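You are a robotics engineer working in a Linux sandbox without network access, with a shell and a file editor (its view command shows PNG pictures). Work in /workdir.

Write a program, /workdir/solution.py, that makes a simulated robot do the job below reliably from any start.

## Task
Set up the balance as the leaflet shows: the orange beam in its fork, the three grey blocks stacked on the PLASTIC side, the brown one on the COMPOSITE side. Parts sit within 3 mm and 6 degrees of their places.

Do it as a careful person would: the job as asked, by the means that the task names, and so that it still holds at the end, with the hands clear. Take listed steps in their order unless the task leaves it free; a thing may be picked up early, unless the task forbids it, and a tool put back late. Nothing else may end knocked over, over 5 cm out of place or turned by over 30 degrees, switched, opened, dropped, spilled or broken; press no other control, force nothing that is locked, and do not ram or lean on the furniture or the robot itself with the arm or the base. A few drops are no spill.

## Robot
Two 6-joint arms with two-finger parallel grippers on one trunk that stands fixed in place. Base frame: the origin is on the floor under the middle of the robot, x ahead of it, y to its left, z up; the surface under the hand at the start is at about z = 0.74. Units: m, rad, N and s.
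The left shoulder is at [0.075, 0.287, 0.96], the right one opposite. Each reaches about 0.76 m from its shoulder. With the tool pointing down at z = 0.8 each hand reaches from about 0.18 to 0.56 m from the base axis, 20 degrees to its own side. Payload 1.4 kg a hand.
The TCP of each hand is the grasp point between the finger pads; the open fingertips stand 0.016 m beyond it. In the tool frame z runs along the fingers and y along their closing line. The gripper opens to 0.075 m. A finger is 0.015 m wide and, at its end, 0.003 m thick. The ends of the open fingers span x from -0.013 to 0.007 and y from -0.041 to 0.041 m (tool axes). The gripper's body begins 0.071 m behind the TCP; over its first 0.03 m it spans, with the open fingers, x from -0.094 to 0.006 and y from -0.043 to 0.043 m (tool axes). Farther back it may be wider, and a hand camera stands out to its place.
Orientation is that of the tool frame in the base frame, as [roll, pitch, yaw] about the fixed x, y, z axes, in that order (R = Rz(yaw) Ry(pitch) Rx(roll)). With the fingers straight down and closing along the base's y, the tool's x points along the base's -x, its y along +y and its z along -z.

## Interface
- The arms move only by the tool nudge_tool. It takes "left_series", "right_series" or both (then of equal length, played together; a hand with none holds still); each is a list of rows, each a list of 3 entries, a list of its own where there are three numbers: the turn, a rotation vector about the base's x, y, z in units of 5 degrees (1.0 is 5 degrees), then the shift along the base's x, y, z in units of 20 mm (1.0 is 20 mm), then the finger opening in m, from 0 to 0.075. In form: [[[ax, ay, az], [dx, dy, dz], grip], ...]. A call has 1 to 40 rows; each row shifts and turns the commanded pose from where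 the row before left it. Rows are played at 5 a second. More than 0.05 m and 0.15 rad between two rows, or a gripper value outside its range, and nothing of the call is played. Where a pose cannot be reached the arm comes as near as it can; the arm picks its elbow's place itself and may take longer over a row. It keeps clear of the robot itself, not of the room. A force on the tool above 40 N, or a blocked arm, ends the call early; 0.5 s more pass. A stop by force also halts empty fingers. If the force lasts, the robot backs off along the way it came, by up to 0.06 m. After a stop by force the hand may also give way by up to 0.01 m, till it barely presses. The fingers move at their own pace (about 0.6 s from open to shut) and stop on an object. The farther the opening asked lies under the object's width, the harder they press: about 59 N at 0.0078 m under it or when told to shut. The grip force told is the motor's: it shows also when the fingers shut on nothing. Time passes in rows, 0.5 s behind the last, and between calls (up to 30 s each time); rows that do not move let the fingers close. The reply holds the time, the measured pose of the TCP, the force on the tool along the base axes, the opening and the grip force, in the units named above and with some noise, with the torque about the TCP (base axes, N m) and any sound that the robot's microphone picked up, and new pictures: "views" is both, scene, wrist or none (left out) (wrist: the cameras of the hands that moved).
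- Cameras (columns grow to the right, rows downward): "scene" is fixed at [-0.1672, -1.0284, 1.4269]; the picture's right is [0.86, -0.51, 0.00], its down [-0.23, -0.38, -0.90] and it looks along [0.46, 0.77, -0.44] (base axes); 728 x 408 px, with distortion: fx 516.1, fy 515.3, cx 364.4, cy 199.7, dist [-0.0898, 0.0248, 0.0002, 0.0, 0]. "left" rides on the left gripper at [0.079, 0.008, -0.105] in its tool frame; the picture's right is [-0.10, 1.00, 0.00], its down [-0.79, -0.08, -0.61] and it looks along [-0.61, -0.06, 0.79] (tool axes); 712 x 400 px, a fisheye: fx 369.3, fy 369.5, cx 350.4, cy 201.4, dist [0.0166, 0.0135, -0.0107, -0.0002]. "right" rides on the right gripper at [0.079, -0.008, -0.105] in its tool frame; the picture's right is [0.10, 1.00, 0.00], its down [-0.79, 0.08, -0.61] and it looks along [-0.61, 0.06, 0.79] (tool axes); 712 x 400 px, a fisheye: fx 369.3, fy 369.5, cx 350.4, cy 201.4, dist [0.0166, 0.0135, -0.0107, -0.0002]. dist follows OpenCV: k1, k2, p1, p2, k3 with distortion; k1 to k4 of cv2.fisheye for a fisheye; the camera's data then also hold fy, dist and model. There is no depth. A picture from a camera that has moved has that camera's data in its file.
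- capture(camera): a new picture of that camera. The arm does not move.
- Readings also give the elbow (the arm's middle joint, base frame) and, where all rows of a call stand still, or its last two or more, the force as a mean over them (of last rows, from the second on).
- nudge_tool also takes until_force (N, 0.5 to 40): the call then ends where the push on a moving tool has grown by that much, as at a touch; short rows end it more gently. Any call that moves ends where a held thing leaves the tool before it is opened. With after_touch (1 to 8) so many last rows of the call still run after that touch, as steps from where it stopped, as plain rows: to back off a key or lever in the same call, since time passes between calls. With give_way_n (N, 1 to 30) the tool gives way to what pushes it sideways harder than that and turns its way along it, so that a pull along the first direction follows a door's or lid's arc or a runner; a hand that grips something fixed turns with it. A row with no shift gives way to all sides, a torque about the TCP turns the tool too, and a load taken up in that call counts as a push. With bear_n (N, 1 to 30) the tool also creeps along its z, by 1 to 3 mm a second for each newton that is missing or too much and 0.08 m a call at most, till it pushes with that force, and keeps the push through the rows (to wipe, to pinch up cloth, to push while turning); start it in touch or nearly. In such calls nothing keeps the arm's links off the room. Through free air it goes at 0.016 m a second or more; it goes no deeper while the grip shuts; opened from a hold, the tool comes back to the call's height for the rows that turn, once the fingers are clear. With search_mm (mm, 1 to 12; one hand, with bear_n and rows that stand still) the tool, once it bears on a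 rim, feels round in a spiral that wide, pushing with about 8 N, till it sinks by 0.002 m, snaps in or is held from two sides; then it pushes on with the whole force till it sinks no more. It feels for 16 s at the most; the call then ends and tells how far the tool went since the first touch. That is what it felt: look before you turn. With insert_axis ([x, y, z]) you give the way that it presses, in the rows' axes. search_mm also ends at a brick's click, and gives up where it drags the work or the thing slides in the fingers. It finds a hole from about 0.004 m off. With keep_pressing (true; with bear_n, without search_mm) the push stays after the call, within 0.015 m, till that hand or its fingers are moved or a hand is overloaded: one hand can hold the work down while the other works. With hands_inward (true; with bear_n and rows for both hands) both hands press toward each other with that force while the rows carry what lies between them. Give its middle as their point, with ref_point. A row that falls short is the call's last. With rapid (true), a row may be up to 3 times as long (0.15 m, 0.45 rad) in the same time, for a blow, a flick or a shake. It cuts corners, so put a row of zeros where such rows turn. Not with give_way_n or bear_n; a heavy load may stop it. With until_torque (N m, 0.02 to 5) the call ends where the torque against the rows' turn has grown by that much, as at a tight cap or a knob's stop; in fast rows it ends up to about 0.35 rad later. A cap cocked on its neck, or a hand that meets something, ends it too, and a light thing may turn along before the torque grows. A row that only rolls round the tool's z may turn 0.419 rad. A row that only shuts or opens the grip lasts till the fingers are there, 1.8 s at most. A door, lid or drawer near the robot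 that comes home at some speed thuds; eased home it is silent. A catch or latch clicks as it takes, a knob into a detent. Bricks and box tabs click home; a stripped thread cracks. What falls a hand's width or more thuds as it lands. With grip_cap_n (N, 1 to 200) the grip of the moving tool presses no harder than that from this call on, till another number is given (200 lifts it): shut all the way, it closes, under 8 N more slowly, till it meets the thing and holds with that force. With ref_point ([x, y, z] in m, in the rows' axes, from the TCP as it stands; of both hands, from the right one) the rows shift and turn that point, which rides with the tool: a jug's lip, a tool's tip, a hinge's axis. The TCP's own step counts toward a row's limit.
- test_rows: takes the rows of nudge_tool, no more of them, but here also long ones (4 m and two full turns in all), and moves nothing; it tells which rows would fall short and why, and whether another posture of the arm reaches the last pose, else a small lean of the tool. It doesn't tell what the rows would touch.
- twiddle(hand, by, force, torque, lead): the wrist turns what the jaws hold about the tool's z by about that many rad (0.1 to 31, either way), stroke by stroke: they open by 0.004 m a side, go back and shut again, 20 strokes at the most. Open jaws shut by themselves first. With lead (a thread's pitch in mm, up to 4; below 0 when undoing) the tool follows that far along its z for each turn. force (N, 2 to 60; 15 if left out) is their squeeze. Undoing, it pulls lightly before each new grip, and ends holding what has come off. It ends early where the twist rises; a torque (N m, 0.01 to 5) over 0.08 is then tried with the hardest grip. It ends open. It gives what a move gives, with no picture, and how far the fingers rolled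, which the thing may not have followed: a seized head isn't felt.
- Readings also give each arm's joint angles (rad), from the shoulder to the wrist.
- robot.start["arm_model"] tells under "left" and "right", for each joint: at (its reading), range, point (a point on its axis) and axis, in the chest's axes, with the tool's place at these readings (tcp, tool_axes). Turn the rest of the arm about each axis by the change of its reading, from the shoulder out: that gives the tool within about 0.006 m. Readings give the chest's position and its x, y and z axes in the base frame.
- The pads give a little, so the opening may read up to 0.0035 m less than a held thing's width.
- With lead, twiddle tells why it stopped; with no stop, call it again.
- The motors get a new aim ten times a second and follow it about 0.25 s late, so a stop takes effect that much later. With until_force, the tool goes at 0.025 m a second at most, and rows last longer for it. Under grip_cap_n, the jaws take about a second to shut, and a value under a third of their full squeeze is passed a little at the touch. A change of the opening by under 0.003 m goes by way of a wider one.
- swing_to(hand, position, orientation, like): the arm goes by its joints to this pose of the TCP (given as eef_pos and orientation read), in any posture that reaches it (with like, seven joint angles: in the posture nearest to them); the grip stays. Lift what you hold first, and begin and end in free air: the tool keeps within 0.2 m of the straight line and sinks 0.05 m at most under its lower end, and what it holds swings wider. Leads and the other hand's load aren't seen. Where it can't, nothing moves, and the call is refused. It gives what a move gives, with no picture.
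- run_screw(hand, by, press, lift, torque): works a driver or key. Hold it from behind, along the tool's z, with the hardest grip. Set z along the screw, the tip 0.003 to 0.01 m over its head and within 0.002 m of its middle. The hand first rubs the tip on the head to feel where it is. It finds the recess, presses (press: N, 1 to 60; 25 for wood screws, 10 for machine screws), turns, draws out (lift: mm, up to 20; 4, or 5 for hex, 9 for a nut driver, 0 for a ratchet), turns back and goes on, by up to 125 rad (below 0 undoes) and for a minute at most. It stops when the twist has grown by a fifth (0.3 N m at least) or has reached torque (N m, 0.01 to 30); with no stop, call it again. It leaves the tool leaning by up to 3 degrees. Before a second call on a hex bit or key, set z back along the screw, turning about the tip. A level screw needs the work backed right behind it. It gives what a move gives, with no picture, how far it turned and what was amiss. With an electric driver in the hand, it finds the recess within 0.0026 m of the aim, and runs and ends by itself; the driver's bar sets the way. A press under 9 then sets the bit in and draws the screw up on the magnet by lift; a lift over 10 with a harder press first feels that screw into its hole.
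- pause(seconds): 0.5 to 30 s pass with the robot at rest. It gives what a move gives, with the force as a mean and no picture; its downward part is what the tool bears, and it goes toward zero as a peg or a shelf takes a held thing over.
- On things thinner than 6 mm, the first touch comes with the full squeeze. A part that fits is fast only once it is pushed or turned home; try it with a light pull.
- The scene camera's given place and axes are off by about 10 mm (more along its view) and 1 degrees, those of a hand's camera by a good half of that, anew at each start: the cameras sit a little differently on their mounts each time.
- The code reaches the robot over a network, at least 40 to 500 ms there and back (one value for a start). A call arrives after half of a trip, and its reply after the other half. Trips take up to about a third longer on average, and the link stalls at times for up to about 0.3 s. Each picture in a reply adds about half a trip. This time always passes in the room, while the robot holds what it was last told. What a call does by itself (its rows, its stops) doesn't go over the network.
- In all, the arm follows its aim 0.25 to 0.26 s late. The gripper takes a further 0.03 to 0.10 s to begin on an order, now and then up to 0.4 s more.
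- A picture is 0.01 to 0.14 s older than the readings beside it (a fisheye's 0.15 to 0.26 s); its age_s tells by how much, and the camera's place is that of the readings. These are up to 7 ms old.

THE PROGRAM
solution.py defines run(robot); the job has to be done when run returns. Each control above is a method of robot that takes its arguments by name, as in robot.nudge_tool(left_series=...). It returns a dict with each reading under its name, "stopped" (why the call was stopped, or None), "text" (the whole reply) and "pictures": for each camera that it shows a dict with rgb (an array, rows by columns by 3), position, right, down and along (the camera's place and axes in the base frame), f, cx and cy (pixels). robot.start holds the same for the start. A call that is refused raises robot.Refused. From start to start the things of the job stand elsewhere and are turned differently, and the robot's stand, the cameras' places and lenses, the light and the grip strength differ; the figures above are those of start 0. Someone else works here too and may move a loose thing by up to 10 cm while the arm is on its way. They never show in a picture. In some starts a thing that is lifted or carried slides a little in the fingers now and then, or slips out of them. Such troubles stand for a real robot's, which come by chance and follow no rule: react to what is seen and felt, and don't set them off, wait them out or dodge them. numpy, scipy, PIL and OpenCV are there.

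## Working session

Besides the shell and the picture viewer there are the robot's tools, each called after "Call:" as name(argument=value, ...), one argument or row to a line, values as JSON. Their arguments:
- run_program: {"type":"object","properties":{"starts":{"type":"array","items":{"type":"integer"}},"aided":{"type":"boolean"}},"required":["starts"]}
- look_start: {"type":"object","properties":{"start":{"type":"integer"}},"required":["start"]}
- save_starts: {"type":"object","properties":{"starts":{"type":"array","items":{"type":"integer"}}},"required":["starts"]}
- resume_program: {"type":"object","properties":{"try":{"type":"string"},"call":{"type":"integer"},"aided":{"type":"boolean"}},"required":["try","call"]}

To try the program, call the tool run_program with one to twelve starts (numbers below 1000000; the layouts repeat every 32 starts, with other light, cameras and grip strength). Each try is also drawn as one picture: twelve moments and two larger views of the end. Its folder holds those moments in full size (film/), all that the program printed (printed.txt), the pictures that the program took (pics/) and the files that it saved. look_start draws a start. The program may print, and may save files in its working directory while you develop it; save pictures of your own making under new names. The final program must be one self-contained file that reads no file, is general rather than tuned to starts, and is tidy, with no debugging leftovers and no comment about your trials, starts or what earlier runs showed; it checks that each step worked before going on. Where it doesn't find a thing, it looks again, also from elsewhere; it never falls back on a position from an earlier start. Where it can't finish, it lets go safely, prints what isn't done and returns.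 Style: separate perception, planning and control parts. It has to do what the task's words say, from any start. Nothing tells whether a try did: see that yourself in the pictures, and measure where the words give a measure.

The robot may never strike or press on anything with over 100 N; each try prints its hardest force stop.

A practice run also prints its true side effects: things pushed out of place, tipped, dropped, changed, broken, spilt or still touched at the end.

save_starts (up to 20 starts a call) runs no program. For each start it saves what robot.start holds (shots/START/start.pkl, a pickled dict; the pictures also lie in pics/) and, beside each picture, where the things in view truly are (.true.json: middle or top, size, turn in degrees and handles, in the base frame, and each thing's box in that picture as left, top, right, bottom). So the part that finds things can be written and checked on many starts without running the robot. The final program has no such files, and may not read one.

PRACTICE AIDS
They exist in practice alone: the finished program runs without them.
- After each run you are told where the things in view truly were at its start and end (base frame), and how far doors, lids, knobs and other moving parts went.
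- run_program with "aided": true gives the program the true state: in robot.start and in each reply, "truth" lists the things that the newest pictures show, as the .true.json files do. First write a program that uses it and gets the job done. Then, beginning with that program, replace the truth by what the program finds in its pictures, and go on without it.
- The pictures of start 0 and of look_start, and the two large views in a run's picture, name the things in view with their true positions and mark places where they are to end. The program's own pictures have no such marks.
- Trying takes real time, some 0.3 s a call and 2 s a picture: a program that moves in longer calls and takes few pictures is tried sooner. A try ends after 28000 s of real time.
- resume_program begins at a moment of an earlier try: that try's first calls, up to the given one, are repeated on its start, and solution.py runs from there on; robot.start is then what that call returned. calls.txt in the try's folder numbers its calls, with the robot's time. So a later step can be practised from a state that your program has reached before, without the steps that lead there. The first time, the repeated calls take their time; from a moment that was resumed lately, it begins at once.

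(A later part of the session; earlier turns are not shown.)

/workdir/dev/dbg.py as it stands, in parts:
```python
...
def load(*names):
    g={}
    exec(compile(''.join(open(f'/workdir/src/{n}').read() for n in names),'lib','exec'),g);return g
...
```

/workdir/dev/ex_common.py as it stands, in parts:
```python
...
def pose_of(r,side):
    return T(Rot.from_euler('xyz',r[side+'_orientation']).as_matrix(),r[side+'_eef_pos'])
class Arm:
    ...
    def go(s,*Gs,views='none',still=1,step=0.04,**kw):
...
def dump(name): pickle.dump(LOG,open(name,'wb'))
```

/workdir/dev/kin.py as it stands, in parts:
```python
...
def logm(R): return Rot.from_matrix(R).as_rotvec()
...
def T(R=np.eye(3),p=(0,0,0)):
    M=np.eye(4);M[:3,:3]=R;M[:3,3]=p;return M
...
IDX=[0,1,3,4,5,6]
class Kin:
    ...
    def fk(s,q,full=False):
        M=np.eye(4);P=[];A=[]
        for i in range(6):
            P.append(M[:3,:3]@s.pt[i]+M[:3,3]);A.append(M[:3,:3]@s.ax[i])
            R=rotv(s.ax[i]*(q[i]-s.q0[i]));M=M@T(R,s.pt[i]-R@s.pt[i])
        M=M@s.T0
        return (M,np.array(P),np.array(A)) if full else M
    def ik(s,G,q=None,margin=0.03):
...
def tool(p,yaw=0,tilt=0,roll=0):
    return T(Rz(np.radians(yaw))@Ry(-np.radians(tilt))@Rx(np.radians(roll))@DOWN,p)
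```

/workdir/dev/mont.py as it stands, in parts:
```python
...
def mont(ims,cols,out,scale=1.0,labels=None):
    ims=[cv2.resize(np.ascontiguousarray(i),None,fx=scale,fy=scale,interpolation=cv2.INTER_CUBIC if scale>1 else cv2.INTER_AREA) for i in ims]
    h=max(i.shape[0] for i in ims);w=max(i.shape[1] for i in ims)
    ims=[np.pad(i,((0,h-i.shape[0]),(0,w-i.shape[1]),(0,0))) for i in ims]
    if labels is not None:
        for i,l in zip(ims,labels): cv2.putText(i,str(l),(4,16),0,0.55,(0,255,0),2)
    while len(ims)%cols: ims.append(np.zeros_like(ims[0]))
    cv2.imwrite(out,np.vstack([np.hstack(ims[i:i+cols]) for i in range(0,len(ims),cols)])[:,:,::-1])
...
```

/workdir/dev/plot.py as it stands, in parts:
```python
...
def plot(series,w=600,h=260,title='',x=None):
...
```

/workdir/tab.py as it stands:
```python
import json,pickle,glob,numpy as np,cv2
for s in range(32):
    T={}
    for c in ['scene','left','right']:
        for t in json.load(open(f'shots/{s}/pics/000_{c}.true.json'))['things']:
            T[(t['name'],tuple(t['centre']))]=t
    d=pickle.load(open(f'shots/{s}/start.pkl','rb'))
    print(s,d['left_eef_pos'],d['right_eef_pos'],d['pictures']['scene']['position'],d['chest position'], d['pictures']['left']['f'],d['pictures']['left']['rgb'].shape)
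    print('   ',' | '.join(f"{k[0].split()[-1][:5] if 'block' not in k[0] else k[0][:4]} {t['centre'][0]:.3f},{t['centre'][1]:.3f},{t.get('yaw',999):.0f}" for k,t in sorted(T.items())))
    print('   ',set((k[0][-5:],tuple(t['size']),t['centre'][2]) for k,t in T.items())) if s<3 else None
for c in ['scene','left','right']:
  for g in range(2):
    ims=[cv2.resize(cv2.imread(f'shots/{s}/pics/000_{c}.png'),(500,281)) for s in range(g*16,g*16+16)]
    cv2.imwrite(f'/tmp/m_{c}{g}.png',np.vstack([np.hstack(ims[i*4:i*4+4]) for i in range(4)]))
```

View /workdir/start0/pics/000_scene.png

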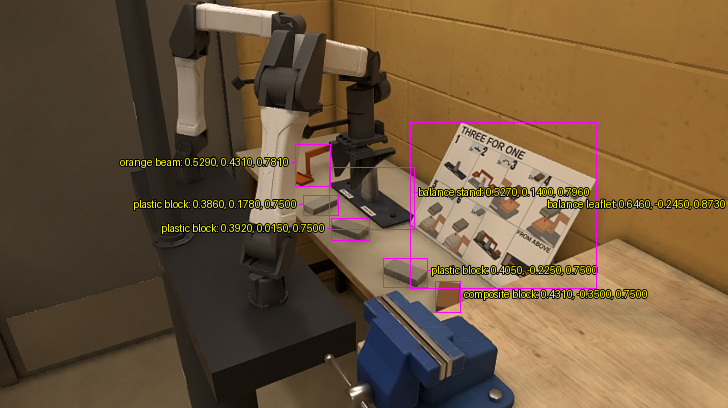

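View /workdir/runs/006_start1/film.png

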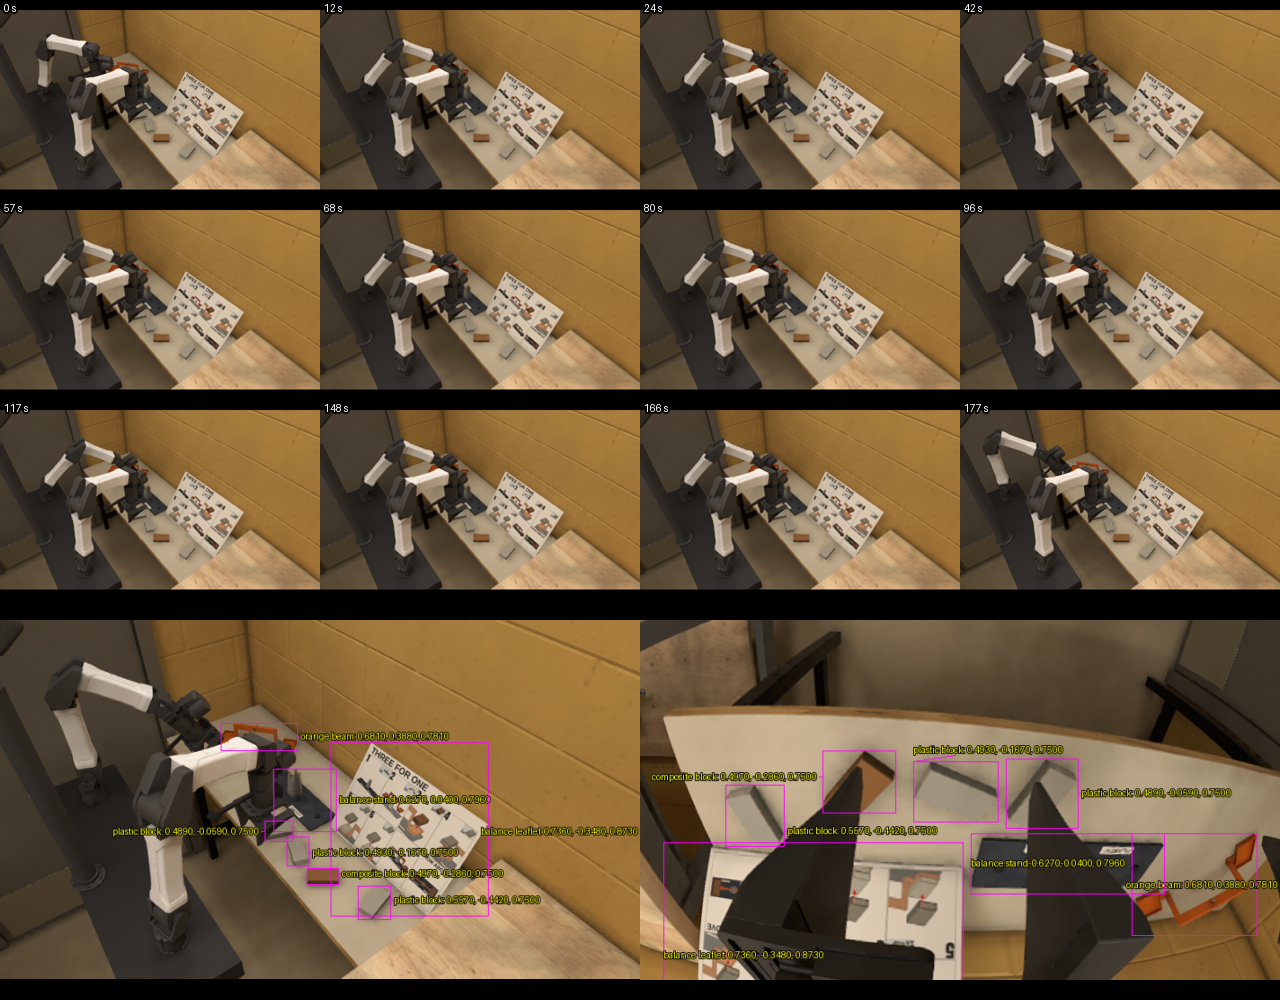

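```bash
cd /workdir; python tab.py | cut -c1-260; cat dev/mont.py dev/plot.py dev/c5.py; cat shots/0/pics/000_scene.true.json
```

```text
0 [0.2508, 0.1057, 1.0156] [0.3161, -0.109, 0.9647] [-0.1672 -1.0284  1.4269] [-0.0, 0.0001, 0.96] 369.3 (400, 712, 3)
    leafl 0.646,-0.245,-90 | stand 0.527,0.140,-90 | comp 0.431,-0.350,138 | beam 0.529,0.431,-164 | plas 0.386,0.178,-74 | plas 0.392,0.015,25 | plas 0.405,-0.225,-157
    {('block', (0.045, 0.09, 0.02), 0.75), (' beam', (0.303, 0.098, 0.083), 0.781), ('aflet', (0.42, 0.193, 0.265), 0.873), ('stand', (0.32, 0.11, 0.112), 0.796)}
1 [0.2708, 0.0432, 0.9885] [0.337, -0.2028, 0.9645] [ 0.0092 -0.9184  1.8043] [0.0, -0.0, 0.9601] 369.3 (400, 712, 3)
    leafl 0.736,-0.348,-89 | stand 0.627,0.040,-90 | comp 0.497,-0.286,-127 | beam 0.681,0.388,-50 | plas 0.489,-0.059,70 | plas 0.493,-0.167,158 | plas 0.557,-0.442,-75
    {('block', (0.045, 0.09, 0.02), 0.75), (' beam', (0.303, 0.098, 0.083), 0.781), ('aflet', (0.42, 0.193, 0.265), 0.873), ('stand', (0.32, 0.11, 0.112), 0.796)}
2 [0.3077, 0.1343, 0.9647] [0.289, -0.1659, 0.9966] [ 0.0188 -0.9543  1.8555] [-0.0, 0.0001, 0.9601] 369.3 (400, 712, 3)
    stand 0.577,-0.010,-90 | comp 0.450,-0.211,-88 | beam 0.641,0.389,127 | plas 0.439,-0.108,102 | plas 0.440,0.038,-117 | plas 0.495,-0.351,34
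    {('block', (0.045, 0.09, 0.02), 0.75), (' beam', (0.303, 0.098, 0.083), 0.781), ('stand', (0.32, 0.11, 0.112), 0.796)}
3 [0.3024, 0.3866, 0.9646] [0.2934, -0.2634, 0.965] [ 0.0577 -0.9844  1.3217] [-0.0, 0.0, 0.96] 369.3 (400, 712, 3)
    leafl 0.596,-0.445,-90 | stand 0.477,-0.060,-90 | comp 0.373,-0.553,81 | beam 0.475,0.303,-47 | plas 0.314,0.025,-107 | plas 0.327,-0.203,133 | plas 0.426,-0.354,169
4 [0.2728, 0.0212, 0.9661] [0.314, -0.2388, 0.9648] [-0.6712 -1.5497  2.3012] [0.0001, -0.0, 0.9601] 369.3 (400, 712, 3)
    leafl 0.646,-0.445,-90 | stand 0.527,-0.060,-90 | comp 0.429,-0.340,90 | beam 0.528,0.308,-129 | plas 0.373,-0.008,-148 | plas 0.391,-0.462,-80 | plas 0.405,-0.239,-25
5 [0.2743, 0.0111, 0.9659] [0.315, -0.2378, 0.9968] [-0.0821 -0.8505  1.4511] [0.0001, -0.0, 0.9599] 369.3 (400, 712, 3)
    leafl 0.596,-0.445,-90 | stand 0.477,-0.060,-90 | comp 0.427,-0.301,14 | beam 0.543,0.328,179 | plas 0.320,-0.060,-178 | plas 0.330,-0.175,2 | plas 0.386,-0.512,162
6 [0.2645, 0.4619, 0.993] [0.2617, -0.4645, 0.9999] [0.0755 0.4732 1.7303] [0.0002, -0.0, 0.96] 369.3 (400, 712, 3)
    comp 0.483,-0.011,157 | beam 0.605,0.388,143 | plas 0.478,0.134,169 | plas 0.497,-0.133,23 | plas 0.539,-0.429,28 | jaw 0.232,-0.730,999 | bar 0.158,-0.730,999
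7 [0.3213, 0.0999, 0.9648] [0.3117, -0.241, 0.9645] [-0.1729 -0.8814  1.8377] [0.0001, 0.0, 0.9601] 369.3 (400, 712, 3)
    leafl 0.596,-0.345,-90 | stand 0.477,0.040,-90 | comp 0.342,-0.132,94 | beam 0.410,0.374,-75 | plas 0.317,0.001,-82 | plas 0.417,-0.250,-23 | plas 0.418,-0.447,92
8 [0.2679, 0.0489, 0.9892] [0.3203, -0.2293, 0.9982] [-0.9427 -1.2292  2.3123] [0.0001, -0.0001, 0.9599] 369.3 (400, 712, 3)
    leafl 0.596,-0.345,-90 | stand 0.477,0.040,-90 | comp 0.369,-0.274,-46 | beam 0.340,0.248,88 | plas 0.332,-0.147,-33 | plas 0.332,0.024,-40 | plas 0.371,-0.388,-16
9 [0.2938, 0.1626, 1.0187] [0.2988, -0.1473, 1.0053] [-0.5168 -1.718   2.0079] [0.0001, 0.0, 0.9602] 369.3 (400, 712, 3)
    leafl 0.646,-0.295,-90 | stand 0.527,0.090,-90 | comp 0.468,-0.261,130 | beam 0.465,0.462,117 | plas 0.360,-0.264,-166 | plas 0.383,-0.057,80 | plas 0.396,0.037,-59
10 [0.2882, 0.168, 1.0182] [0.3208, -0.0907, 0.9652] [ 0.1317 -0.0081  1.8976] [0.0002, 0.0001, 0.9598] 369.3 (400, 712, 3)
    stand 0.627,0.090,-90 | comp 0.499,0.013,-64 | beam 0.543,0.472,-66 | plas 0.492,0.134,80 | plas 0.501,-0.165,126 | plas 0.530,-0.275,-131
11 [0.3084, 0.1238, 0.9651] [0.3031, -0.1307, 0.9644] [-0.0845 -0.9883  1.7174] [-0.0001, 0.0, 0.9598] 369.3 (400, 712, 3)
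    leafl 0.646,-0.345,-90 | stand 0.527,0.040,-90 | comp 0.414,-0.253,112 | beam 0.556,0.371,-147 | plas 0.388,-0.099,-96 | plas 0.410,0.167,173 | plas 0.482,-0.380,-29
12 [0.3686, 0.199, 0.965] [0.3165, -0.1071, 0.9867] [ 0.2474 -0.6927  1.5208] [-0.0, 0.0002, 0.96] 369.3 (400, 712, 3)
    leafl 0.696,-0.245,-90 | stand 0.577,0.140,-90 | comp 0.536,-0.144,151 | beam 0.587,0.474,-124 | plas 0.417,-0.063,61 | plas 0.460,-0.289,-163 | plas 0.476,0.171,10
13 [0.2665, 0.0553, 0.9658] [0.2942, -0.1569, 1.0101] [-0.428  -0.8608  1.6403] [0.0001, 0.0001, 0.9601] 369.3 (400, 712, 3)
    leafl 0.571,-0.348,-89 | stand 0.477,0.040,-90 | comp 0.340,-0.279,110 | beam 0.462,0.349,170 | plas 0.310,0.151,-165 | plas 0.340,-0.409,-65 | plas 0.340,-0.147,-142
14 [0.269, 0.0429, 0.9983] [0.3476, -0.2631, 0.9651] [-0.2576 -1.1454  2.1064] [-0.0001, 0.0001, 0.9602] 369.3 (400, 712, 3)
    leafl 0.646,-0.395,-90 | stand 0.527,-0.010,-90 | comp 0.373,-0.392,176 | beam 0.496,0.259,-170 | plas 0.389,-0.257,139 | plas 0.391,-0.078,40 | plas 0.486,-0.358,176
15 [0.3247, 0.2226, 0.9908] [0.3186, -0.0968, 0.965] [-0.357  -1.6919  2.1371] [0.0, 0.0002, 0.9601] 369.3 (400, 712, 3)
    leafl 0.646,-0.295,-90 | stand 0.527,0.090,-90 | comp 0.368,-0.173,93 | beam 0.550,0.414,-13 | plas 0.392,0.221,137 | plas 0.399,0.014,173 | plas 0.444,-0.281,-49
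16 [0.3025, 0.1385, 1.0205] [0.2506, -0.1073, 1.0189] [-0.0858  0.0709  2.223 ] [-0.0, -0.0, 0.96] 369.3 (400, 712, 3)
    stand 0.527,0.040,-90 | comp 0.450,-0.396,101 | beam 0.600,0.394,115 | plas 0.379,-0.089,92 | plas 0.395,0.183,-36 | plas 0.400,-0.184,-119
17 [0.2685, 0.0572, 0.9655] [0.2331, -0.4916, 0.9617] [-0.2666 -1.0293  2.1306] [-0.0001, 0.0001, 0.96] 369.3 (400, 712, 3)
    stand 0.627,0.090,-90 | comp 0.552,-0.271,71 | beam 0.669,0.408,139 | plas 0.467,-0.429,-141 | plas 0.482,0.068,31 | plas 0.581,-0.420,37 | jaw 0.232,-0.680,999 | bar 0.158,-0.680,999
18 [0.3446, 0.1838, 0.9653] [0.3123, -0.1141, 0.9646] [ 0.1618 -0.4924  1.7095] [-0.0, -0.0, 0.9599] 369.3 (400, 712, 3)
    stand 0.627,0.090,-90 | comp 0.514,-0.218,-109 | beam 0.620,0.440,-132 | plas 0.485,-0.351,-179 | plas 0.486,-0.039,-65 | plas 0.496,0.100,-114
19 [0.309, 0.1232, 0.9655] [0.3499, -0.1816, 0.9644] [ 0.1707 -1.2149  1.4296] [0.0001, -0.0001, 0.96] 369.3 (400, 712, 3)
    leafl 0.732,-0.350,-90 | stand 0.627,0.040,-90 | comp 0.500,-0.246,57 | beam 0.610,0.408,143 | plas 0.490,-0.103,46 | plas 0.511,0.016,-32 | plas 0.549,-0.368,141
20 [0.2747, -0.0021, 0.9666] [0.1958, -0.5291, 0.9638] [ 0.2388 -0.6593  1.7459] [-0.0001, -0.0001, 0.9601] 369.3 (400, 712, 3)
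    stand 0.627,-0.060,-90 | comp 0.555,-0.438,76 | beam 0.723,0.278,89 | plas 0.482,-0.107,-131 | plas 0.499,-0.352,-81 | plas 0.510,-0.549,-96 | jaw 0.232,-0.830,999 | bar 0.157,-0.830,999
21 [0.2722, 0.451, 1.0068] [0.2999, -0.1447, 0.9643] [-0.4013 -1.1928  1.8152] [-0.0001, 0.0001, 0.9599] 369.3 (400, 712, 3)
    leafl 0.644,-0.349,-89 | stand 0.577,0.040,-90 | comp 0.455,-0.197,-115 | beam 0.609,0.302,10 | plas 0.436,-0.038,-123 | plas 0.437,0.088,14 | plas 0.451,-0.371,104
22 [0.3217, 0.0828, 0.9658] [0.2927, -0.1613, 1.0163] [ 0.1628 -0.8889  1.4422] [0.0, -0.0002, 0.9601] 369.3 (400, 712, 3)
    stand 0.527,-0.010,-90 | comp 0.429,-0.464,-64 | beam 0.549,0.264,169 | plas 0.373,-0.068,177 | plas 0.393,0.058,133 | plas 0.399,-0.241,146
23 [0.244, 0.481, 1.0219] [0.318, -0.1059, 0.9649] [ 0.1147 -0.6917  1.4309] [-0.0003, -0.0, 0.96] 369.3 (400, 712, 3)
    stand 0.627,0.140,-90 | comp 0.554,-0.219,113 | beam 0.683,0.532,-68 | plas 0.485,-0.341,29 | plas 0.490,0.209,144 | plas 0.493,0.032,-119
24 [0.3157, 0.1058, 0.9654] [0.3487, -0.1859, 0.9645] [ 0.0838 -0.0265  1.8949] [-0.0, 0.0001, 0.96] 369.3 (400, 712, 3)
    leafl 0.696,-0.345,-90 | stand 0.577,0.040,-90 | comp 0.415,-0.284,-12 | beam 0.517,0.421,122 | plas 0.436,0.040,133 | plas 0.461,-0.151,34 | plas 0.486,-0.460,102
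25 [0.3073, 0.1202, 0.9671] [0.3502, -0.182, 0.9647] [-0.0546 -1.0804  1.6191] [0.0002, 0.0, 0.9599] 369.3 (400, 712, 3)
    stand 0.627,-0.010,-90 | comp 0.465,-0.095,-119 | beam 0.700,0.364,-79 | plas 0.495,0.283,14 | plas 0.537,-0.499,-21 | plas 0.579,-0.299,70
26 [0.2875, 0.4221, 0.9622] [0.3398, -0.2019, 0.9645] [-0.1969 -1.0072  1.6242] [0.0001, 0.0001, 0.9599] 369.3 (400, 712, 3)
    leafl 0.696,-0.395,-90 | stand 0.577,-0.010,-90 | comp 0.417,-0.206,-25 | beam 0.565,0.295,-37 | plas 0.442,0.075,-42 | plas 0.488,-0.452,-141 | plas 0.528,-0.262,97
27 [0.2718, 0.4461, 0.9635] [0.3129, -0.1299, 0.9689] [ 0.2061 -0.8139  1.4612] [-0.0001, 0.0001, 0.9602] 369.3 (400, 712, 3)
    leafl 0.646,-0.345,-90 | stand 0.527,0.040,-90 | comp 0.374,-0.129,-121 | beam 0.482,0.400,146 | plas 0.411,0.044,175 | plas 0.420,-0.329,-175 | plas 0.473,-0.217,-175
28 [0.2957, 0.4036, 0.962] [0.3295, -0.2168, 0.9648] [-0.1778 -1.4771  1.7768] [-0.0001, -0.0001, 0.96] 369.3 (400, 712, 3)
    leafl 0.646,-0.395,-90 | stand 0.527,-0.010,-90 | comp 0.466,-0.410,-7 | beam 0.493,0.301,15 | plas 0.384,0.046,4 | plas 0.404,-0.154,-113 | plas 0.461,-0.521,-130
29 [0.3027, 0.1443, 0.9653] [0.2669, -0.0601, 1.0013] [ 0.0717 -0.7832  1.3295] [-0.0001, -0.0, 0.9603] 369.3 (400, 712, 3)
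    leafl 0.596,-0.245,-90 | stand 0.477,0.140,-90 | comp 0.410,-0.148,-96 | beam 0.492,0.458,-15 | plas 0.330,0.176,-38 | plas 0.362,0.005,2 | plas 0.381,-0.313,-125
30 [0.2885, 0.418, 0.9905] [0.3308, -0.2144, 0.9894] [-0.4333 -0.9771  2.0966] [0.0001, 0.0001, 0.96] 369.3 (400, 712, 3)
    leafl 0.677,-0.397,-90 | stand 0.577,-0.010,-90 | comp 0.469,-0.316,-33 | beam 0.618,0.323,171 | plas 0.437,-0.185,-49 | plas 0.449,0.021,49 | plas 0.456,-0.454,-15
31 [0.2738, 0.0041, 0.966] [0.1979, -0.5193, 1.021] [ 0.2477 -1.0059  1.3367] [-0.0, -0.0, 0.96] 369.3 (400, 712, 3)
    stand 0.577,-0.060,-90 | comp 0.454,-0.366,21 | beam 0.619,0.286,121 | plas 0.435,-0.103,179 | plas 0.437,-0.243,-18 | plas 0.516,-0.556,1 | jaw 0.183,-0.830,999 | bar 0.108,-0.830,999
import sys,pickle,cv2,numpy as np
def mont(ims,cols,out,scale=1.0,labels=None):
    ims=[cv2.resize(np.ascontiguousarray(i),None,fx=scale,fy=scale,interpolation=cv2.INTER_CUBIC if scale>1 else cv2.INTER_AREA) for i in ims]
    h=max(i.shape[0] for i in ims);w=max(i.shape[1] for i in ims)
    ims=[np.pad(i,((0,h-i.shape[0]),(0,w-i.shape[1]),(0,0))) for i in ims]
    if labels is not None:
        for i,l in zip(ims,labels): cv2.putText(i,str(l),(4,16),0,0.55,(0,255,0),2)
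    while len(ims)%cols: ims.append(np.zeros_like(ims[0]))
    cv2.imwrite(out,np.vstack([np.hstack(ims[i:i+cols]) for i in range(0,len(ims),cols)])[:,:,::-1])
if __name__=='__main__':
    L=pickle.load(open(sys.argv[1],'rb'));ids=eval(sys.argv[2])
    mont([L[i]['pictures'][L[i]['side']]['rgb'][::-1,::-1] for i in ids],int(sys.argv[3]),'/tmp/a.png',float(sys.argv[4]) if len(sys.argv)>4 else 1,ids)
import numpy as np,cv2
def plot(series,w=600,h=260,title='',x=None):
    im=np.full((h,w,3),255,np.uint8);A=np.concatenate([np.ravel(s) for s in series]);lo,hi=np.nanmin(A),np.nanmax(A)+1e-9
    cols=[(255,0,0),(0,0,255),(0,150,0),(200,0,200),(0,0,0),(0,180,180)]
    Y=lambda v:int(h-10-(v-lo)/(hi-lo)*(h-30))
    if lo<0<hi: cv2.line(im,(0,Y(0)),(w,Y(0)),(200,200,200))
    for s,c in zip(series,cols):
        xs=np.arange(len(s)) if x is None else np.array(x);xs=(xs-xs.min())/(np.ptp(xs)+1e-9)
        P=np.array([(int(10+a*(w-20)),Y(v)) for a,v in zip(xs,s)])
        if x is None: cv2.polylines(im,[P],False,c,1,cv2.LINE_AA)
        for p in P: cv2.circle(im,tuple(int(a) for a in p),2,c,-1)
    cv2.putText(im,f'{title} [{lo:.1f},{hi:.1f}]',(5,14),0,0.5,(0,0,0),1);return im
from fit0 import *
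from mont import mont
import pickle
L=pickle.load(open('../runs/005_start7/ex2.pkl','rb'))
def rect(cam,M,o,a,b,ra,rb,z,grid=10,gamma=0.5):
    A,B=np.meshgrid(np.arange(ra[0],ra[1],1/z),np.arange(rb[0],rb[1],1/z))
    P=(np.array(o)+A[...,None]*a+B[...,None]*b)*1e-3;u=cam.project(app(M,P)).astype(np.float32)
    im=cv2.remap(cam.rgb,u[...,0],u[...,1],cv2.INTER_CUBIC);im=np.clip(255*(im/255.)**gamma,0,255).astype(np.uint8)
    for x in range(ra[0],ra[1],grid):
        cv2.putText(im,str(x),(int((x-ra[0])*z)-8,12),0,0.35,(0,0,255),1)
        for y in range(rb[0],rb[1],grid): cv2.circle(im,(int(round((x-ra[0])*z)),int(round((y-rb[0])*z))),1,(0,255,0),-1)
    for y in range(rb[0],rb[1],grid): cv2.putText(im,str(y),(0,int((y-rb[0])*z)+4),0,0.35,(0,0,255),1)
    return im
if __name__=='__main__':
  ims=[]
  for i,o,a,b,ra in[(0,[0,40,0],[1,0,0],[0,0,1],(-120,40)),(4,[5,0,0],[0,1,0],[0,0,1],(-80,80)),(1,[-10,0,0],[0,1,0],[0,0,1],(-80,80))]:
    cam=Cam(L[i]['pictures']['left']);Tr=T(Rot.from_euler('xyz',L[i]['right_orientation']).as_matrix(),L[i]['right_eef_pos'])
    M=inv(cam.pose)@Tr;print(inv(M)[:3,3])
    ims.append(rect(cam,M,o,np.array(a),np.array(b),ra,(-120,50),4))
  mont(ims,3,'/tmp/a.png')
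{"time_s": 0.0, "things": [{"name": "orange beam", "centre": [0.529, 0.431, 0.781], "size": [0.303, 0.098, 0.083], "yaw": -164.0, "tilt": 0, "foot_top_z": [0.74, 0.823], "box": [295, 144, 330, 186]}, {"name": "plastic block", "centre": [0.392, 0.015, 0.75], "size": [0.045, 0.09, 0.02], "yaw": 25.0, "tilt": 0, "foot_top_z": [0.74, 0.76], "box": [331, 218, 369, 240]}, {"name": "plastic block", "centre": [0.405, -0.225, 0.75], "size": [0.045, 0.09, 0.02], "yaw": -157.0, "tilt": 0, "foot_top_z": [0.74, 0.76], "box": [383, 258, 427, 287]}, {"name": "plastic block", "centre": [0.386, 0.178, 0.75], "size": [0.045, 0.09, 0.02], "yaw": -74.0, "tilt": 0, "foot_top_z": [0.74, 0.76], "box": [303, 195, 338, 215]}, {"name": "composite block", "centre": [0.431, -0.35, 0.75], "size": [0.045, 0.09, 0.02], "yaw": 138.0, "tilt": 0, "foot_top_z": [0.74, 0.76], "box": [435, 281, 460, 312]}, {"name": "balance leaflet", "centre": [0.646, -0.245, 0.873], "size": [0.42, 0.193, 0.265], "yaw": -90.0, "tilt": 0, "foot_top_z": [0.74, 1.005], "box": [410, 122, 596, 288]}, {"name": "balance stand", "centre": [0.527, 0.14, 0.796], "size": [0.32, 0.11, 0.112], "yaw": -90.0, "tilt": 0, "foot_top_z": [0.74, 0.852], "box": [329, 167, 414, 229]}]}
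```

```bash
cd /workdir/dev; python mont.py ../runs/004_start7/ex1.pkl "list(range(0,30))" 5 0.55; python - <<'E'
import pickle,numpy as np
L=pickle.load(open('../runs/004_start7/ex1.pkl','rb'))
print(L[0].keys()); print(L[0]['text'])
print(L[0]['pictures'][L[0]['side']].keys())
d=pickle.load(open('../shots/0/start.pkl','rb'));print(d.keys());print(d['arm_model'])
E
```

```text
dict_keys(['stopped', 'text', 'time_s', 'left_eef_pos', 'left_orientation', 'left_wrist_force', 'left_mean force', 'left_moment', 'left_width', 'left_finger_force', 'left_joint angles', 'left_elbow', 'right_eef_pos', 'right_orientation', 'right_wrist_force', 'right_mean force', 'right_moment', 'right_width', 'right_finger_force', 'right_joint angles', 'right_elbow', "left joints allow a turn about the tool's z of", 'chest position', 'chest axes', 'truth', 'pictures', 'cmd', 'side'])
time_s: 6.8
left_eef_pos: [0.3018, 0.3733, 0.9977]
left_orientation: [3.126, 0.002, -3.138]
left_wrist_force: [-2.0, -1.1, -2.3]
left_mean force: [-1.88, -0.56, -2.23]
left_moment: [0.06, 0.0, 0.02]
left_width: 0.075
left_finger_force: 0.0
left_joint angles: [-0.243, 0.082, 0.0, 1.669, 1.384, 1.585, -0.239]
left_elbow: [0.1023, 0.3099, 1.2234]
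right_eef_pos: [0.2998, -0.3493, 0.9935]
right_orientation: [3.136, -0.01, 3.136]
right_wrist_force: [0.4, 0.4, -2.6]
right_mean force: [-0.54, 0.48, -1.98]
right_moment: [0.0, -0.09, -0.06]
right_width: 0.0751
right_finger_force: 0.0
right_joint angles: [-0.175, 0.07, 0.0, 1.7, 1.382, 1.567, -0.169]
right_elbow: [0.0981, -0.3085, 1.2217]
left joints allow a turn about the tool's z of: [1.92, -2.443]
chest position: [0.0001, 0.0, 0.9601]
chest axes: [[1.0, 0.0, 0.0], [0.0, 1.0, 0.0], [0.0, 0.0, 1.0]]
dict_keys(['position', 'right', 'down', 'along', 'f', 'cx', 'cy', 'fy', 'dist', 'model', 'age_s', 'rgb'])
dict_keys(['stopped', 'text', 'time_s', 'left_eef_pos', 'left_orientation', 'left_wrist_force', 'left_moment', 'left_width', 'left_finger_force', 'left_joint angles', 'left_elbow', 'right_eef_pos', 'right_orientation', 'right_wrist_force', 'right_moment', 'right_width', 'right_finger_force', 'right_joint angles', 'right_elbow', 'chest position', 'chest axes', 'pictures', 'arm_model'])
{'left': {'at': [0.68661, 0.12723, 0.0, 1.54898, 1.45979, 1.5619, 0.68068], 'range': [[-2.58309, 3.01942], [-1.53589, 2.05949], [0.0, 0.0], [0.03491, 3.05433], [-1.53589, 1.53589], [0.03491, 3.10669], [-2.05949, 2.05949]], 'point': [[0.06, 0.3, -0.0409], [0.0755, 0.2873, 0.0], [0.0755, 0.2873, 0.0], [0.1014, 0.2661, 0.2619], [0.2947, 0.1076, 0.2957], [0.3256, 0.0823, 0.222], [0.295, 0.107, 0.1865]], 'axis': [[0.0, 0.0, -1.0], [0.634, 0.7734, 0.0], [0.0, 0.0, 0.0], [0.634, 0.7734, 0.0], [0.634, 0.7734, 0.0], [0.7734, -0.634, 0.0056], [0.0013, 0.0104, 0.9999]], 'slides': [False, False, False, False, False, False, False], 'tcp': [0.2508, 0.1059, 0.0555], 'tool_axes': [[-1.0, 0.006, 0.0013], [0.006, 0.9999, -0.0104], [-0.0013, -0.0104, -0.9999]]}, 'right': {'at': [0.5688, 0.31625, 0.0, 1.51634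, 1.30184, 1.57551, 0.56409], 'range': [[-2.58309, 3.01942], [-1.53589, 2.05949], [0.0, 0.0], [0.03491, 3.05433], [-1.53589, 1.53589], [0.03491, 3.10669], [-2.05949, 2.05949]], 'point': [[0.06, -0.3, -0.0409], [0.0768, -0.2892, 0.0], [0.0768, -0.2892, 0.0], [0.146, -0.245, 0.2509], [0.3585, -0.1091, 0.2454], [0.3922, -0.0876, 0.1717], [0.3593, -0.1089, 0.1361]], 'axis': [[0.0, 0.0, 1.0], [-0.5386, 0.8426, 0.0], [0.0, 0.0, 0.0], [-0.5386, 0.8426, 0.0], [-0.5386, 0.8426, 0.0], [-0.8425, -0.5386, -0.0071], [0.0085, -0.0001, -1.0]], 'slides': [False, False, False, False, False, False, False], 'tcp': [0.3164, -0.1091, 0.0048], 'tool_axes': [[-1.0, -0.0046, -0.0085], [-0.0046, 1.0, -0.0002], [0.0085, -0.0001, -1.0]]}}
```

View /tmp/a.png

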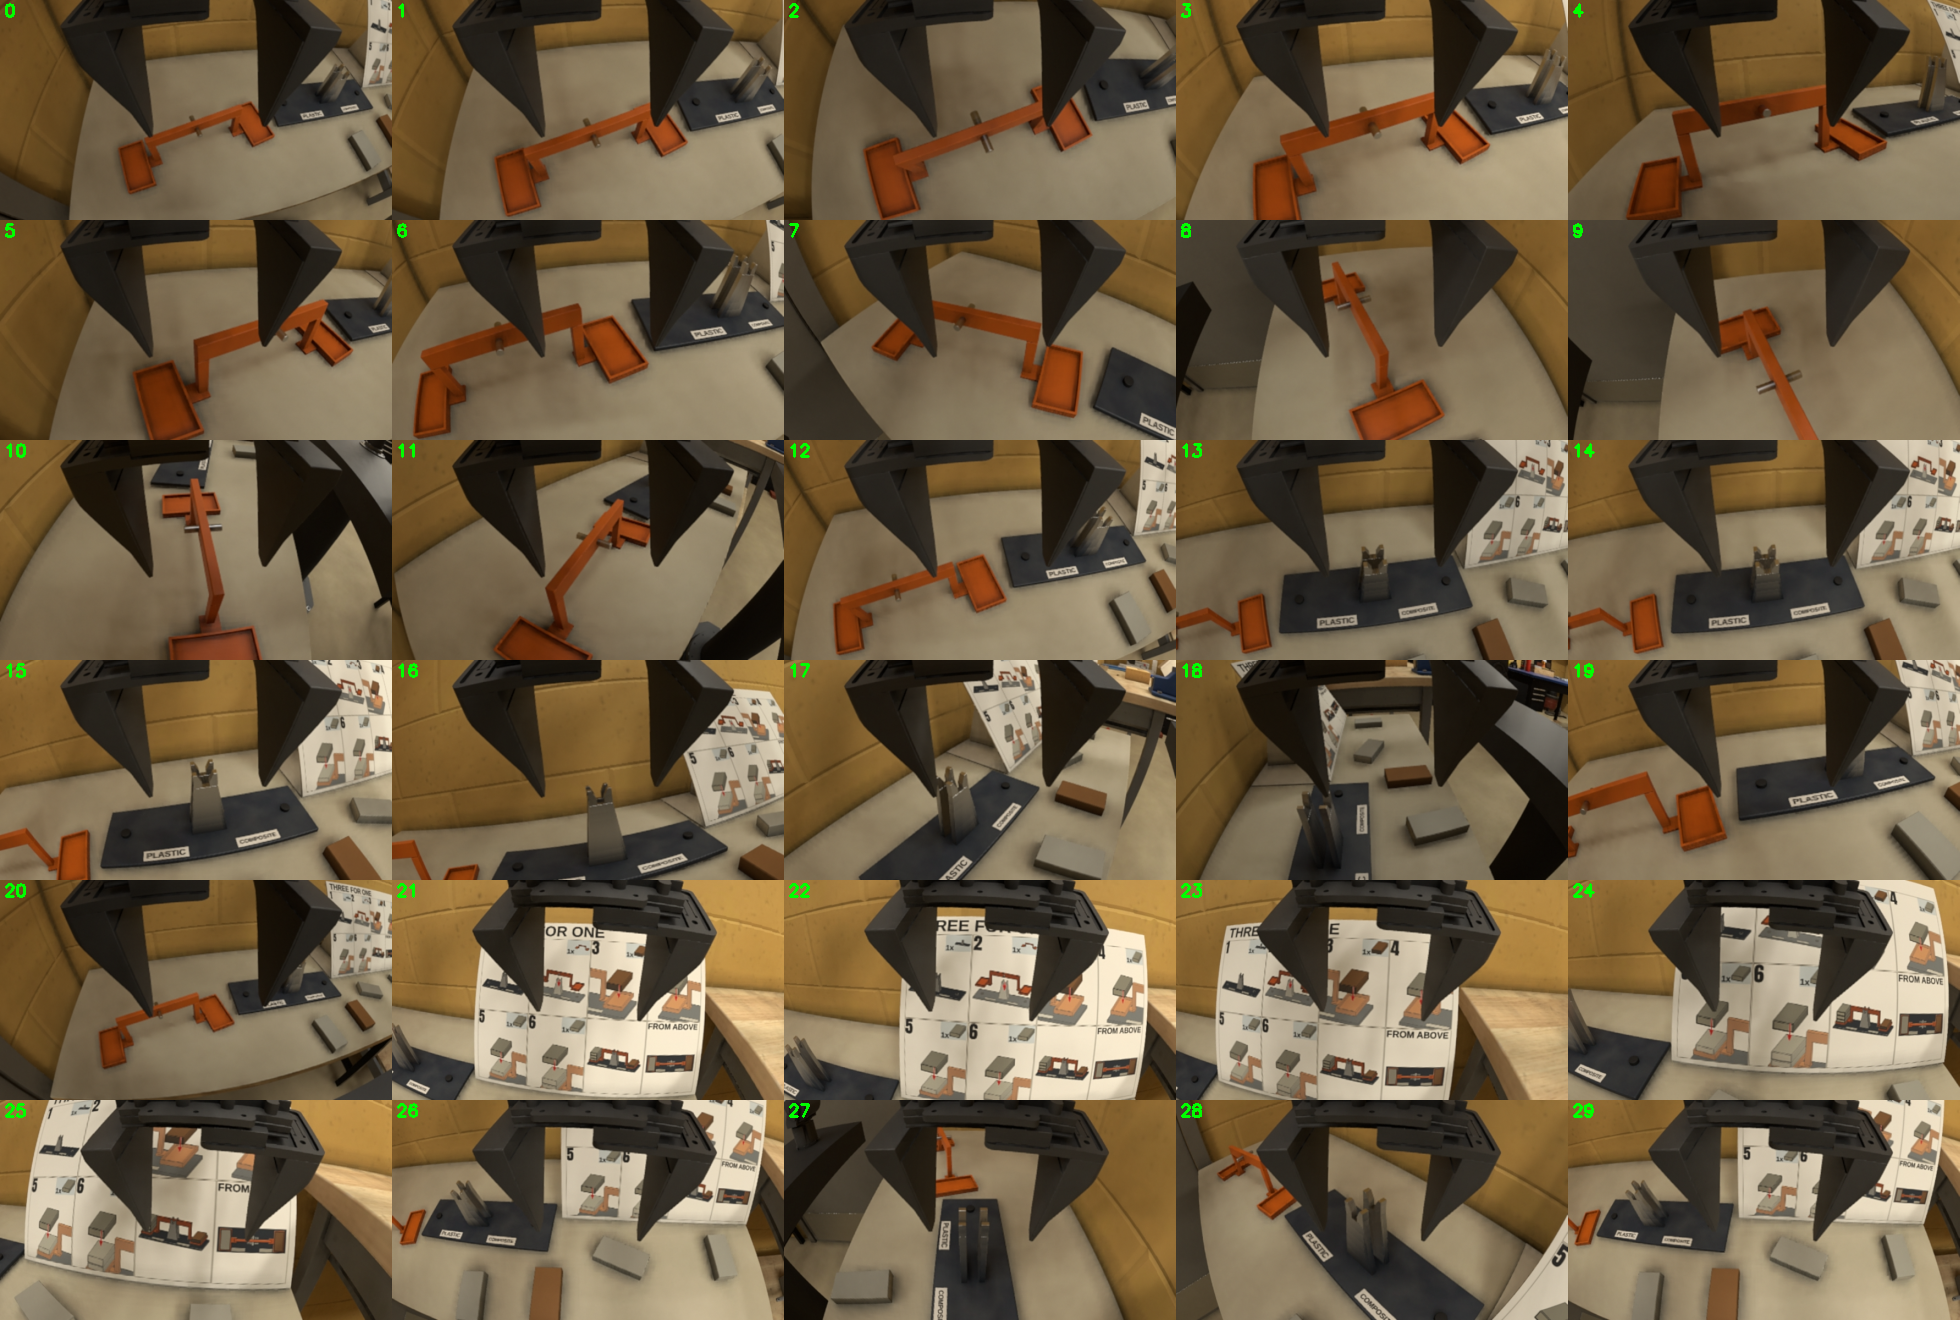

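```bash
cd /workdir/dev; cat > ex4.py <<'E'
def run(robot):
    L=Arm(robot,'left');K=L.K;rng=np.random.default_rng(0);OUT=[]
    L.go(tool([0.40,0.2,0.92],0,35))
    G=tool([0.55,0.2,0.86],0,35);L.go(G);c=K.ik(G)[0];c0=c.copy()
    def send(qs,tag,still=1):
        rows=[]
        for q in qs: rows+=L.rows(K.fk(q))
        r=robot.nudge_tool(left_series=rows+[[[0,0,0],[0,0,0],L.grip]]*still,views='none')
        q=K.ik(pose_of(r,'left'),qs[-1])[0]
        OUT.append(dict(tag=tag,cs=np.array(qs),M=pose_of(r,'left'),q=np.array(r['left_joint angles'])[IDX],t=r['time_s'],F=r['left_wrist_force'],Mo=r['left_moment']))
        return q
    band=np.array([6,15,11,10,8,8])*1e-3
    for j in range(6):
        n=int(band[j]*1e3)+12
        for d in [1]*n+[-1]*(2*n)+[1]*n:
            c[j]+=d*1e-3;send([c],('ramp',j))
    for k in range(150):
        j=k%6 if k<120 else slice(None)
        q=send([c],('wait',k))
        c=c.copy();s=np.where(q>c0+0.02,-1,np.where(q<c0-0.02,1,rng.choice([-1,1],6)))
        c[j]=(q+s*(band+rng.uniform(-2e-3,10e-3,6)))[j]
        send([c],('step',k))
    L.go(tool([0.40,0.2,0.92],0,35))
    pickle.dump((OUT,{k:v for k,v in robot.start.items() if k!='pictures'}),open('ex4.pkl','wb'))
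E
cat kin.py ex_common.py ex4.py > ../solution.py
```

```text
(no output)
```

Call:
run_program(
  starts=[1],
  aided=true,
)

```text
start 1: the program ran to its end; ended at 962 s after 823 calls; force stops 0; side effects: none; picture: runs/007_start1/film.png
truly, at the start (base frame, m): orange beam middle [0.681, 0.388, 0.781], turned -50.0 degrees; plastic block middle [0.493, -0.167, 0.75], turned 158.0 degrees; plastic block middle [0.557, -0.442, 0.75], turned -75.0 degrees; plastic block middle [0.489, -0.059, 0.75], turned 70.0 degrees; composite block middle [0.497, -0.286, 0.75], turned -127.0 degrees; balance stand middle [0.627, 0.04, 0.796], turned -90.0 degrees; balance leaflet middle [0.736, -0.348, 0.873], turned -89.0 degrees
truly, at the end (base frame, m): orange beam middle [0.681, 0.388, 0.781], turned -50.0 degrees; plastic block middle [0.493, -0.167, 0.75], turned 158.0 degrees; plastic block middle [0.557, -0.442, 0.75], turned -75.0 degrees; plastic block middle [0.489, -0.059, 0.75], turned 70.0 degrees; composite block middle [0.497, -0.286, 0.75], turned -127.0 degrees; balance stand middle [0.627, 0.04, 0.796], turned -90.0 degrees; balance leaflet middle [0.736, -0.348, 0.873], turned -89.0 degrees
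left t 2.1 err mm [ 1.1  3.  -1.9] deg [0.3 0.5 0.2] F [1.6, -1.1, 1.2] w 0.0748 None
left t 4.0 err mm [-3.2 -1.6  4.7] deg [-0.1 -0.7  0.3] F [-8.6, 1.8, 0.0] w 0.0748 None
left t 962.2 err mm [ 3.4  1.8 -2.4] deg [-0.3  0.1 -0.7] F [3.9, -0.2, 0.8] w 0.0748 None
```

```bash
cd /workdir/dev; cat > c10.py <<'E'
from kin import *
from plot import plot
from mont import mont
import pickle
OUT,st=pickle.load(open('../runs/007_start1/ex4.pkl','rb'));K=Kin(st,'left')
Q=np.array([o['q'] for o in OUT]);Qi=np.array([K.ik(o['M'],o['q'])[0] for o in OUT]);off=(Qi-Q).mean(0);print(off*1e3,(Qi-Q).std(0)*1e3)
def best(o):
    q=o['q'].copy()
    for i in range(3):
        M,P,A=K.fk(q+off,True);J=np.vstack([np.cross(A,M[:3,3]-P).T/0.12e-3,A.T/1e-3,np.eye(6)/0.5e-3])
        e=np.r_[(o['M'][:3,3]-M[:3,3])/0.12e-3,logm(o['M'][:3,:3]@M[:3,:3].T)/1e-3,(o['q']-q)/0.5e-3]
        q+=np.linalg.lstsq(J,e,rcond=None)[0]
    return q+off
B=np.array([best(o) for o in OUT]);C=np.array([o['cs'][-1] for o in OUT]);ims=[]
for j in range(6):
    I=[i for i,o in enumerate(OUT) if o['tag']==('ramp',j)]
    ims.append(plot([(C[I,j]-C[I[0],j])*1e3,(B[I,j]-C[I[0],j])*1e3,(Q[I,j]+off[j]-C[I[0],j])*1e3],title=f'j{j}'))
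for j in range(6):
    I=np.array([i for i,o in enumerate(OUT) if o['tag'][0]=='step' and (o['tag'][1]%6==j or o['tag'][1]>=120)])
    ims.append(plot([(B[I,j]-B[I-1,j])*1e3],x=(C[I,j]-B[I-1,j])*1e3,title=f'step j{j} x {np.round([(C[I,j]-B[I-1,j]).min()*1e3,(C[I,j]-B[I-1,j]).max()*1e3])}'))
mont(ims,3,'/tmp/a.png')
I=np.array([i for i,o in enumerate(OUT) if o['tag'][0]=='wait'])[1:]
print('creep',(B[I]-B[I-1]).std(0)*1e3)
E
python c10.py
```

```text
[-0.57758758 -0.43202781  1.32149818 -0.89087514  0.09159226  0.31647927] [0.6843307  0.79030611 1.11712007 1.28393751 1.01678111 0.87507113]
creep [0.24989254 0.32704892 0.41969491 0.3010517  0.3774262  0.18098706]
```

View /tmp/a.png

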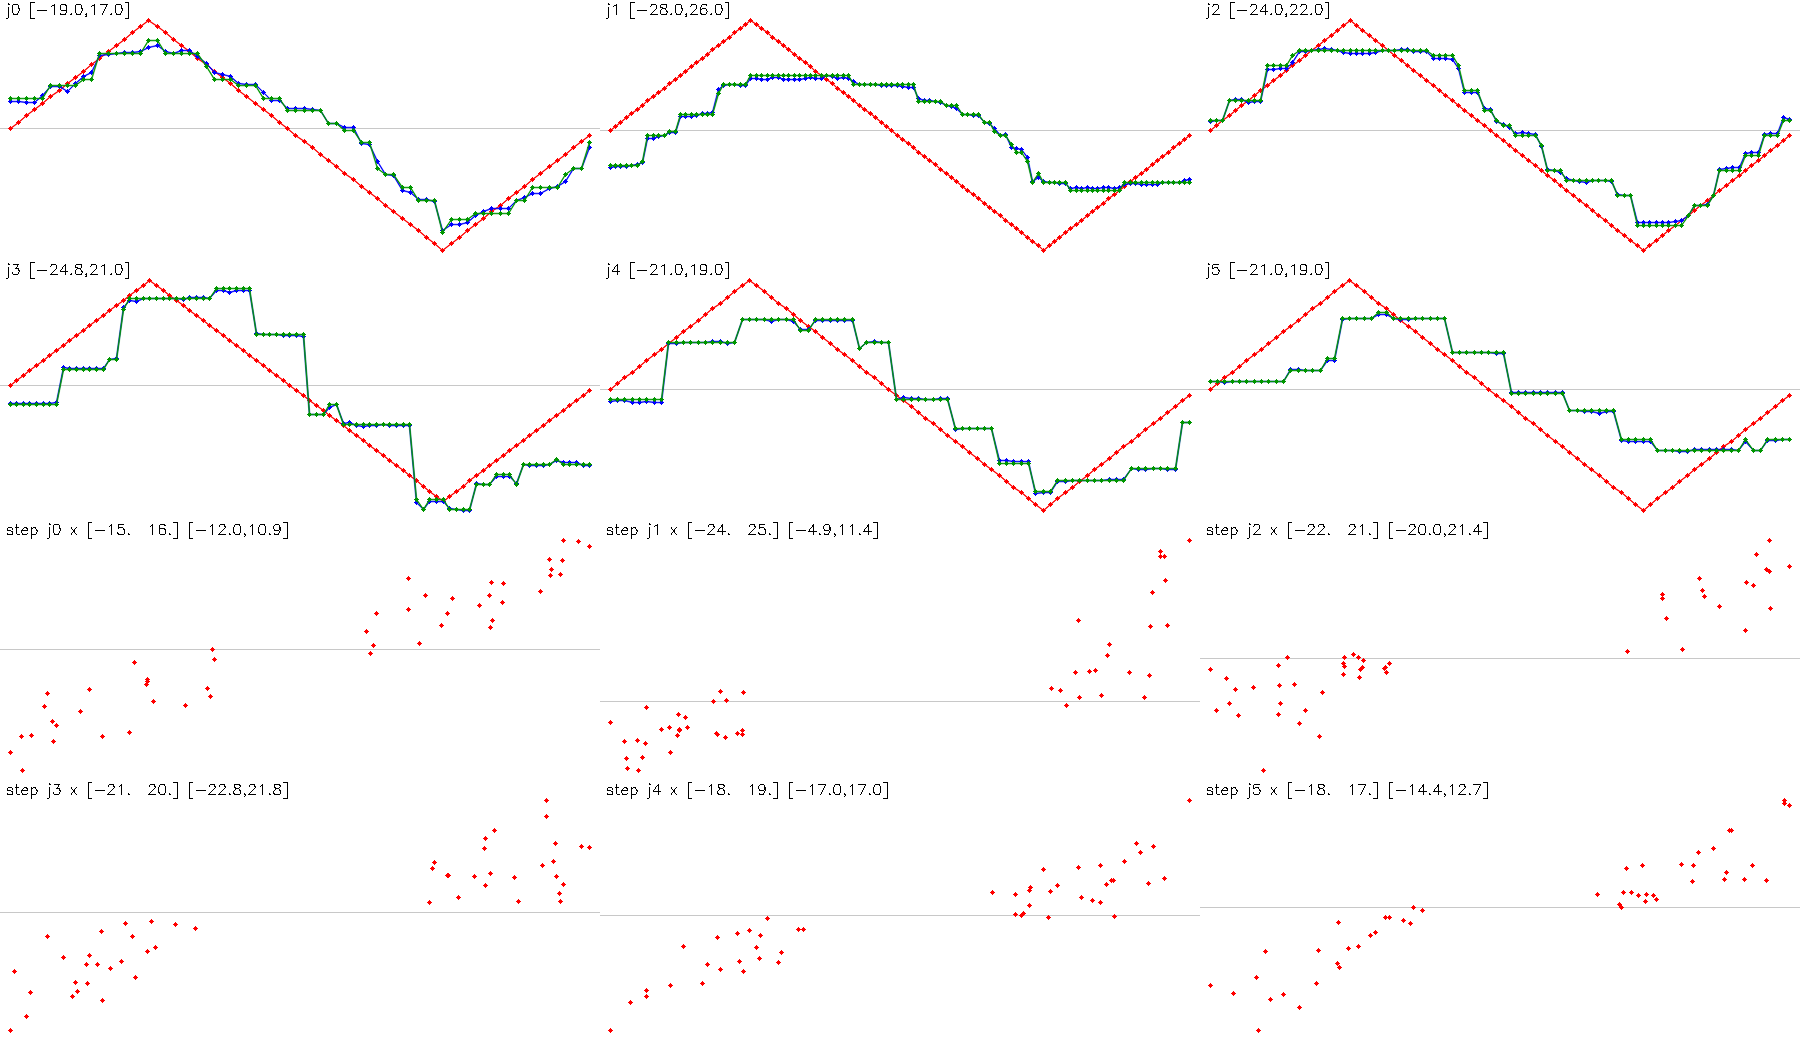

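```bash
cd /workdir/dev; cat > c11.py <<'E'
exec(open('c10.py').read().split("for j in range(6):\n    I=[i")[0])
TAU=[]
for o,b in zip(OUT,B):
    M,P,A=K.fk(b,True);J=np.vstack([np.cross(A,M[:3,3]-P).T,A.T]);TAU.append(J.T@np.r_[o['F'],o['Mo']])
TAU=np.array(TAU)
D=C-B
I=np.array([i for i,o in enumerate(OUT) if o['tag'][0]!='ramp'])
kp=[]
for j in range(6):
    k=np.polyfit(D[I,j],TAU[I,j],1);kp.append(k[0]);print(j,k,np.std(TAU[I,j]-np.polyval(k,D[I,j])))
for j in range(6):
    I=[i for i,o in enumerate(OUT) if o['tag']==('ramp',j)]
    ims.append(plot([(C[I,j]-C[I[0],j])*1e3,(B[I,j]-C[I[0],j])*1e3,(B[I,j]+TAU[I,j]/kp[j]-C[I[0],j])*1e3],title=f'j{j}'))
for j in range(6):
    I=[i for i,o in enumerate(OUT) if o['tag']==('ramp',j)]
    ims.append(plot([(B[I,k]-B[I[0],k])*1e3 for k in range(6)],title=f'all in j{j}'))
mont(ims,3,'/tmp/a.png')
print(np.diff([o['t'] for o in OUT])[:30])
E
python c11.py
```

```text
[-0.57758758 -0.43202781  1.32149818 -0.89087514  0.09159226  0.31647927] [0.6843307  0.79030611 1.11712007 1.28393751 1.01678111 0.87507113]
0 [-3.85067977e+01 -9.22856823e-03] 0.25826318926994984
1 [-14.6953851    0.19239302] 0.4576431074008555
2 [-97.43158764  -0.12814189] 0.6851350167519384
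3 [-2.49490862  0.11371059] 0.6331109447322665
4 [-3.47937527  0.00459177] 0.10113350922904354
5 [-6.57714460e+00 -1.29814743e-03] 0.04660782134222739
[1.2 1.2 1.2 1.1 1.2 1.3 1.2 1.3 1.1 1.2 1.2 1.1 1.2 1.1 1.1 1.2 1.2 1.2
 1.1 1.2 1.1 1.2 1.1 1.2 1.1 1.2 1.2 1.1 1.2 1.2]
```

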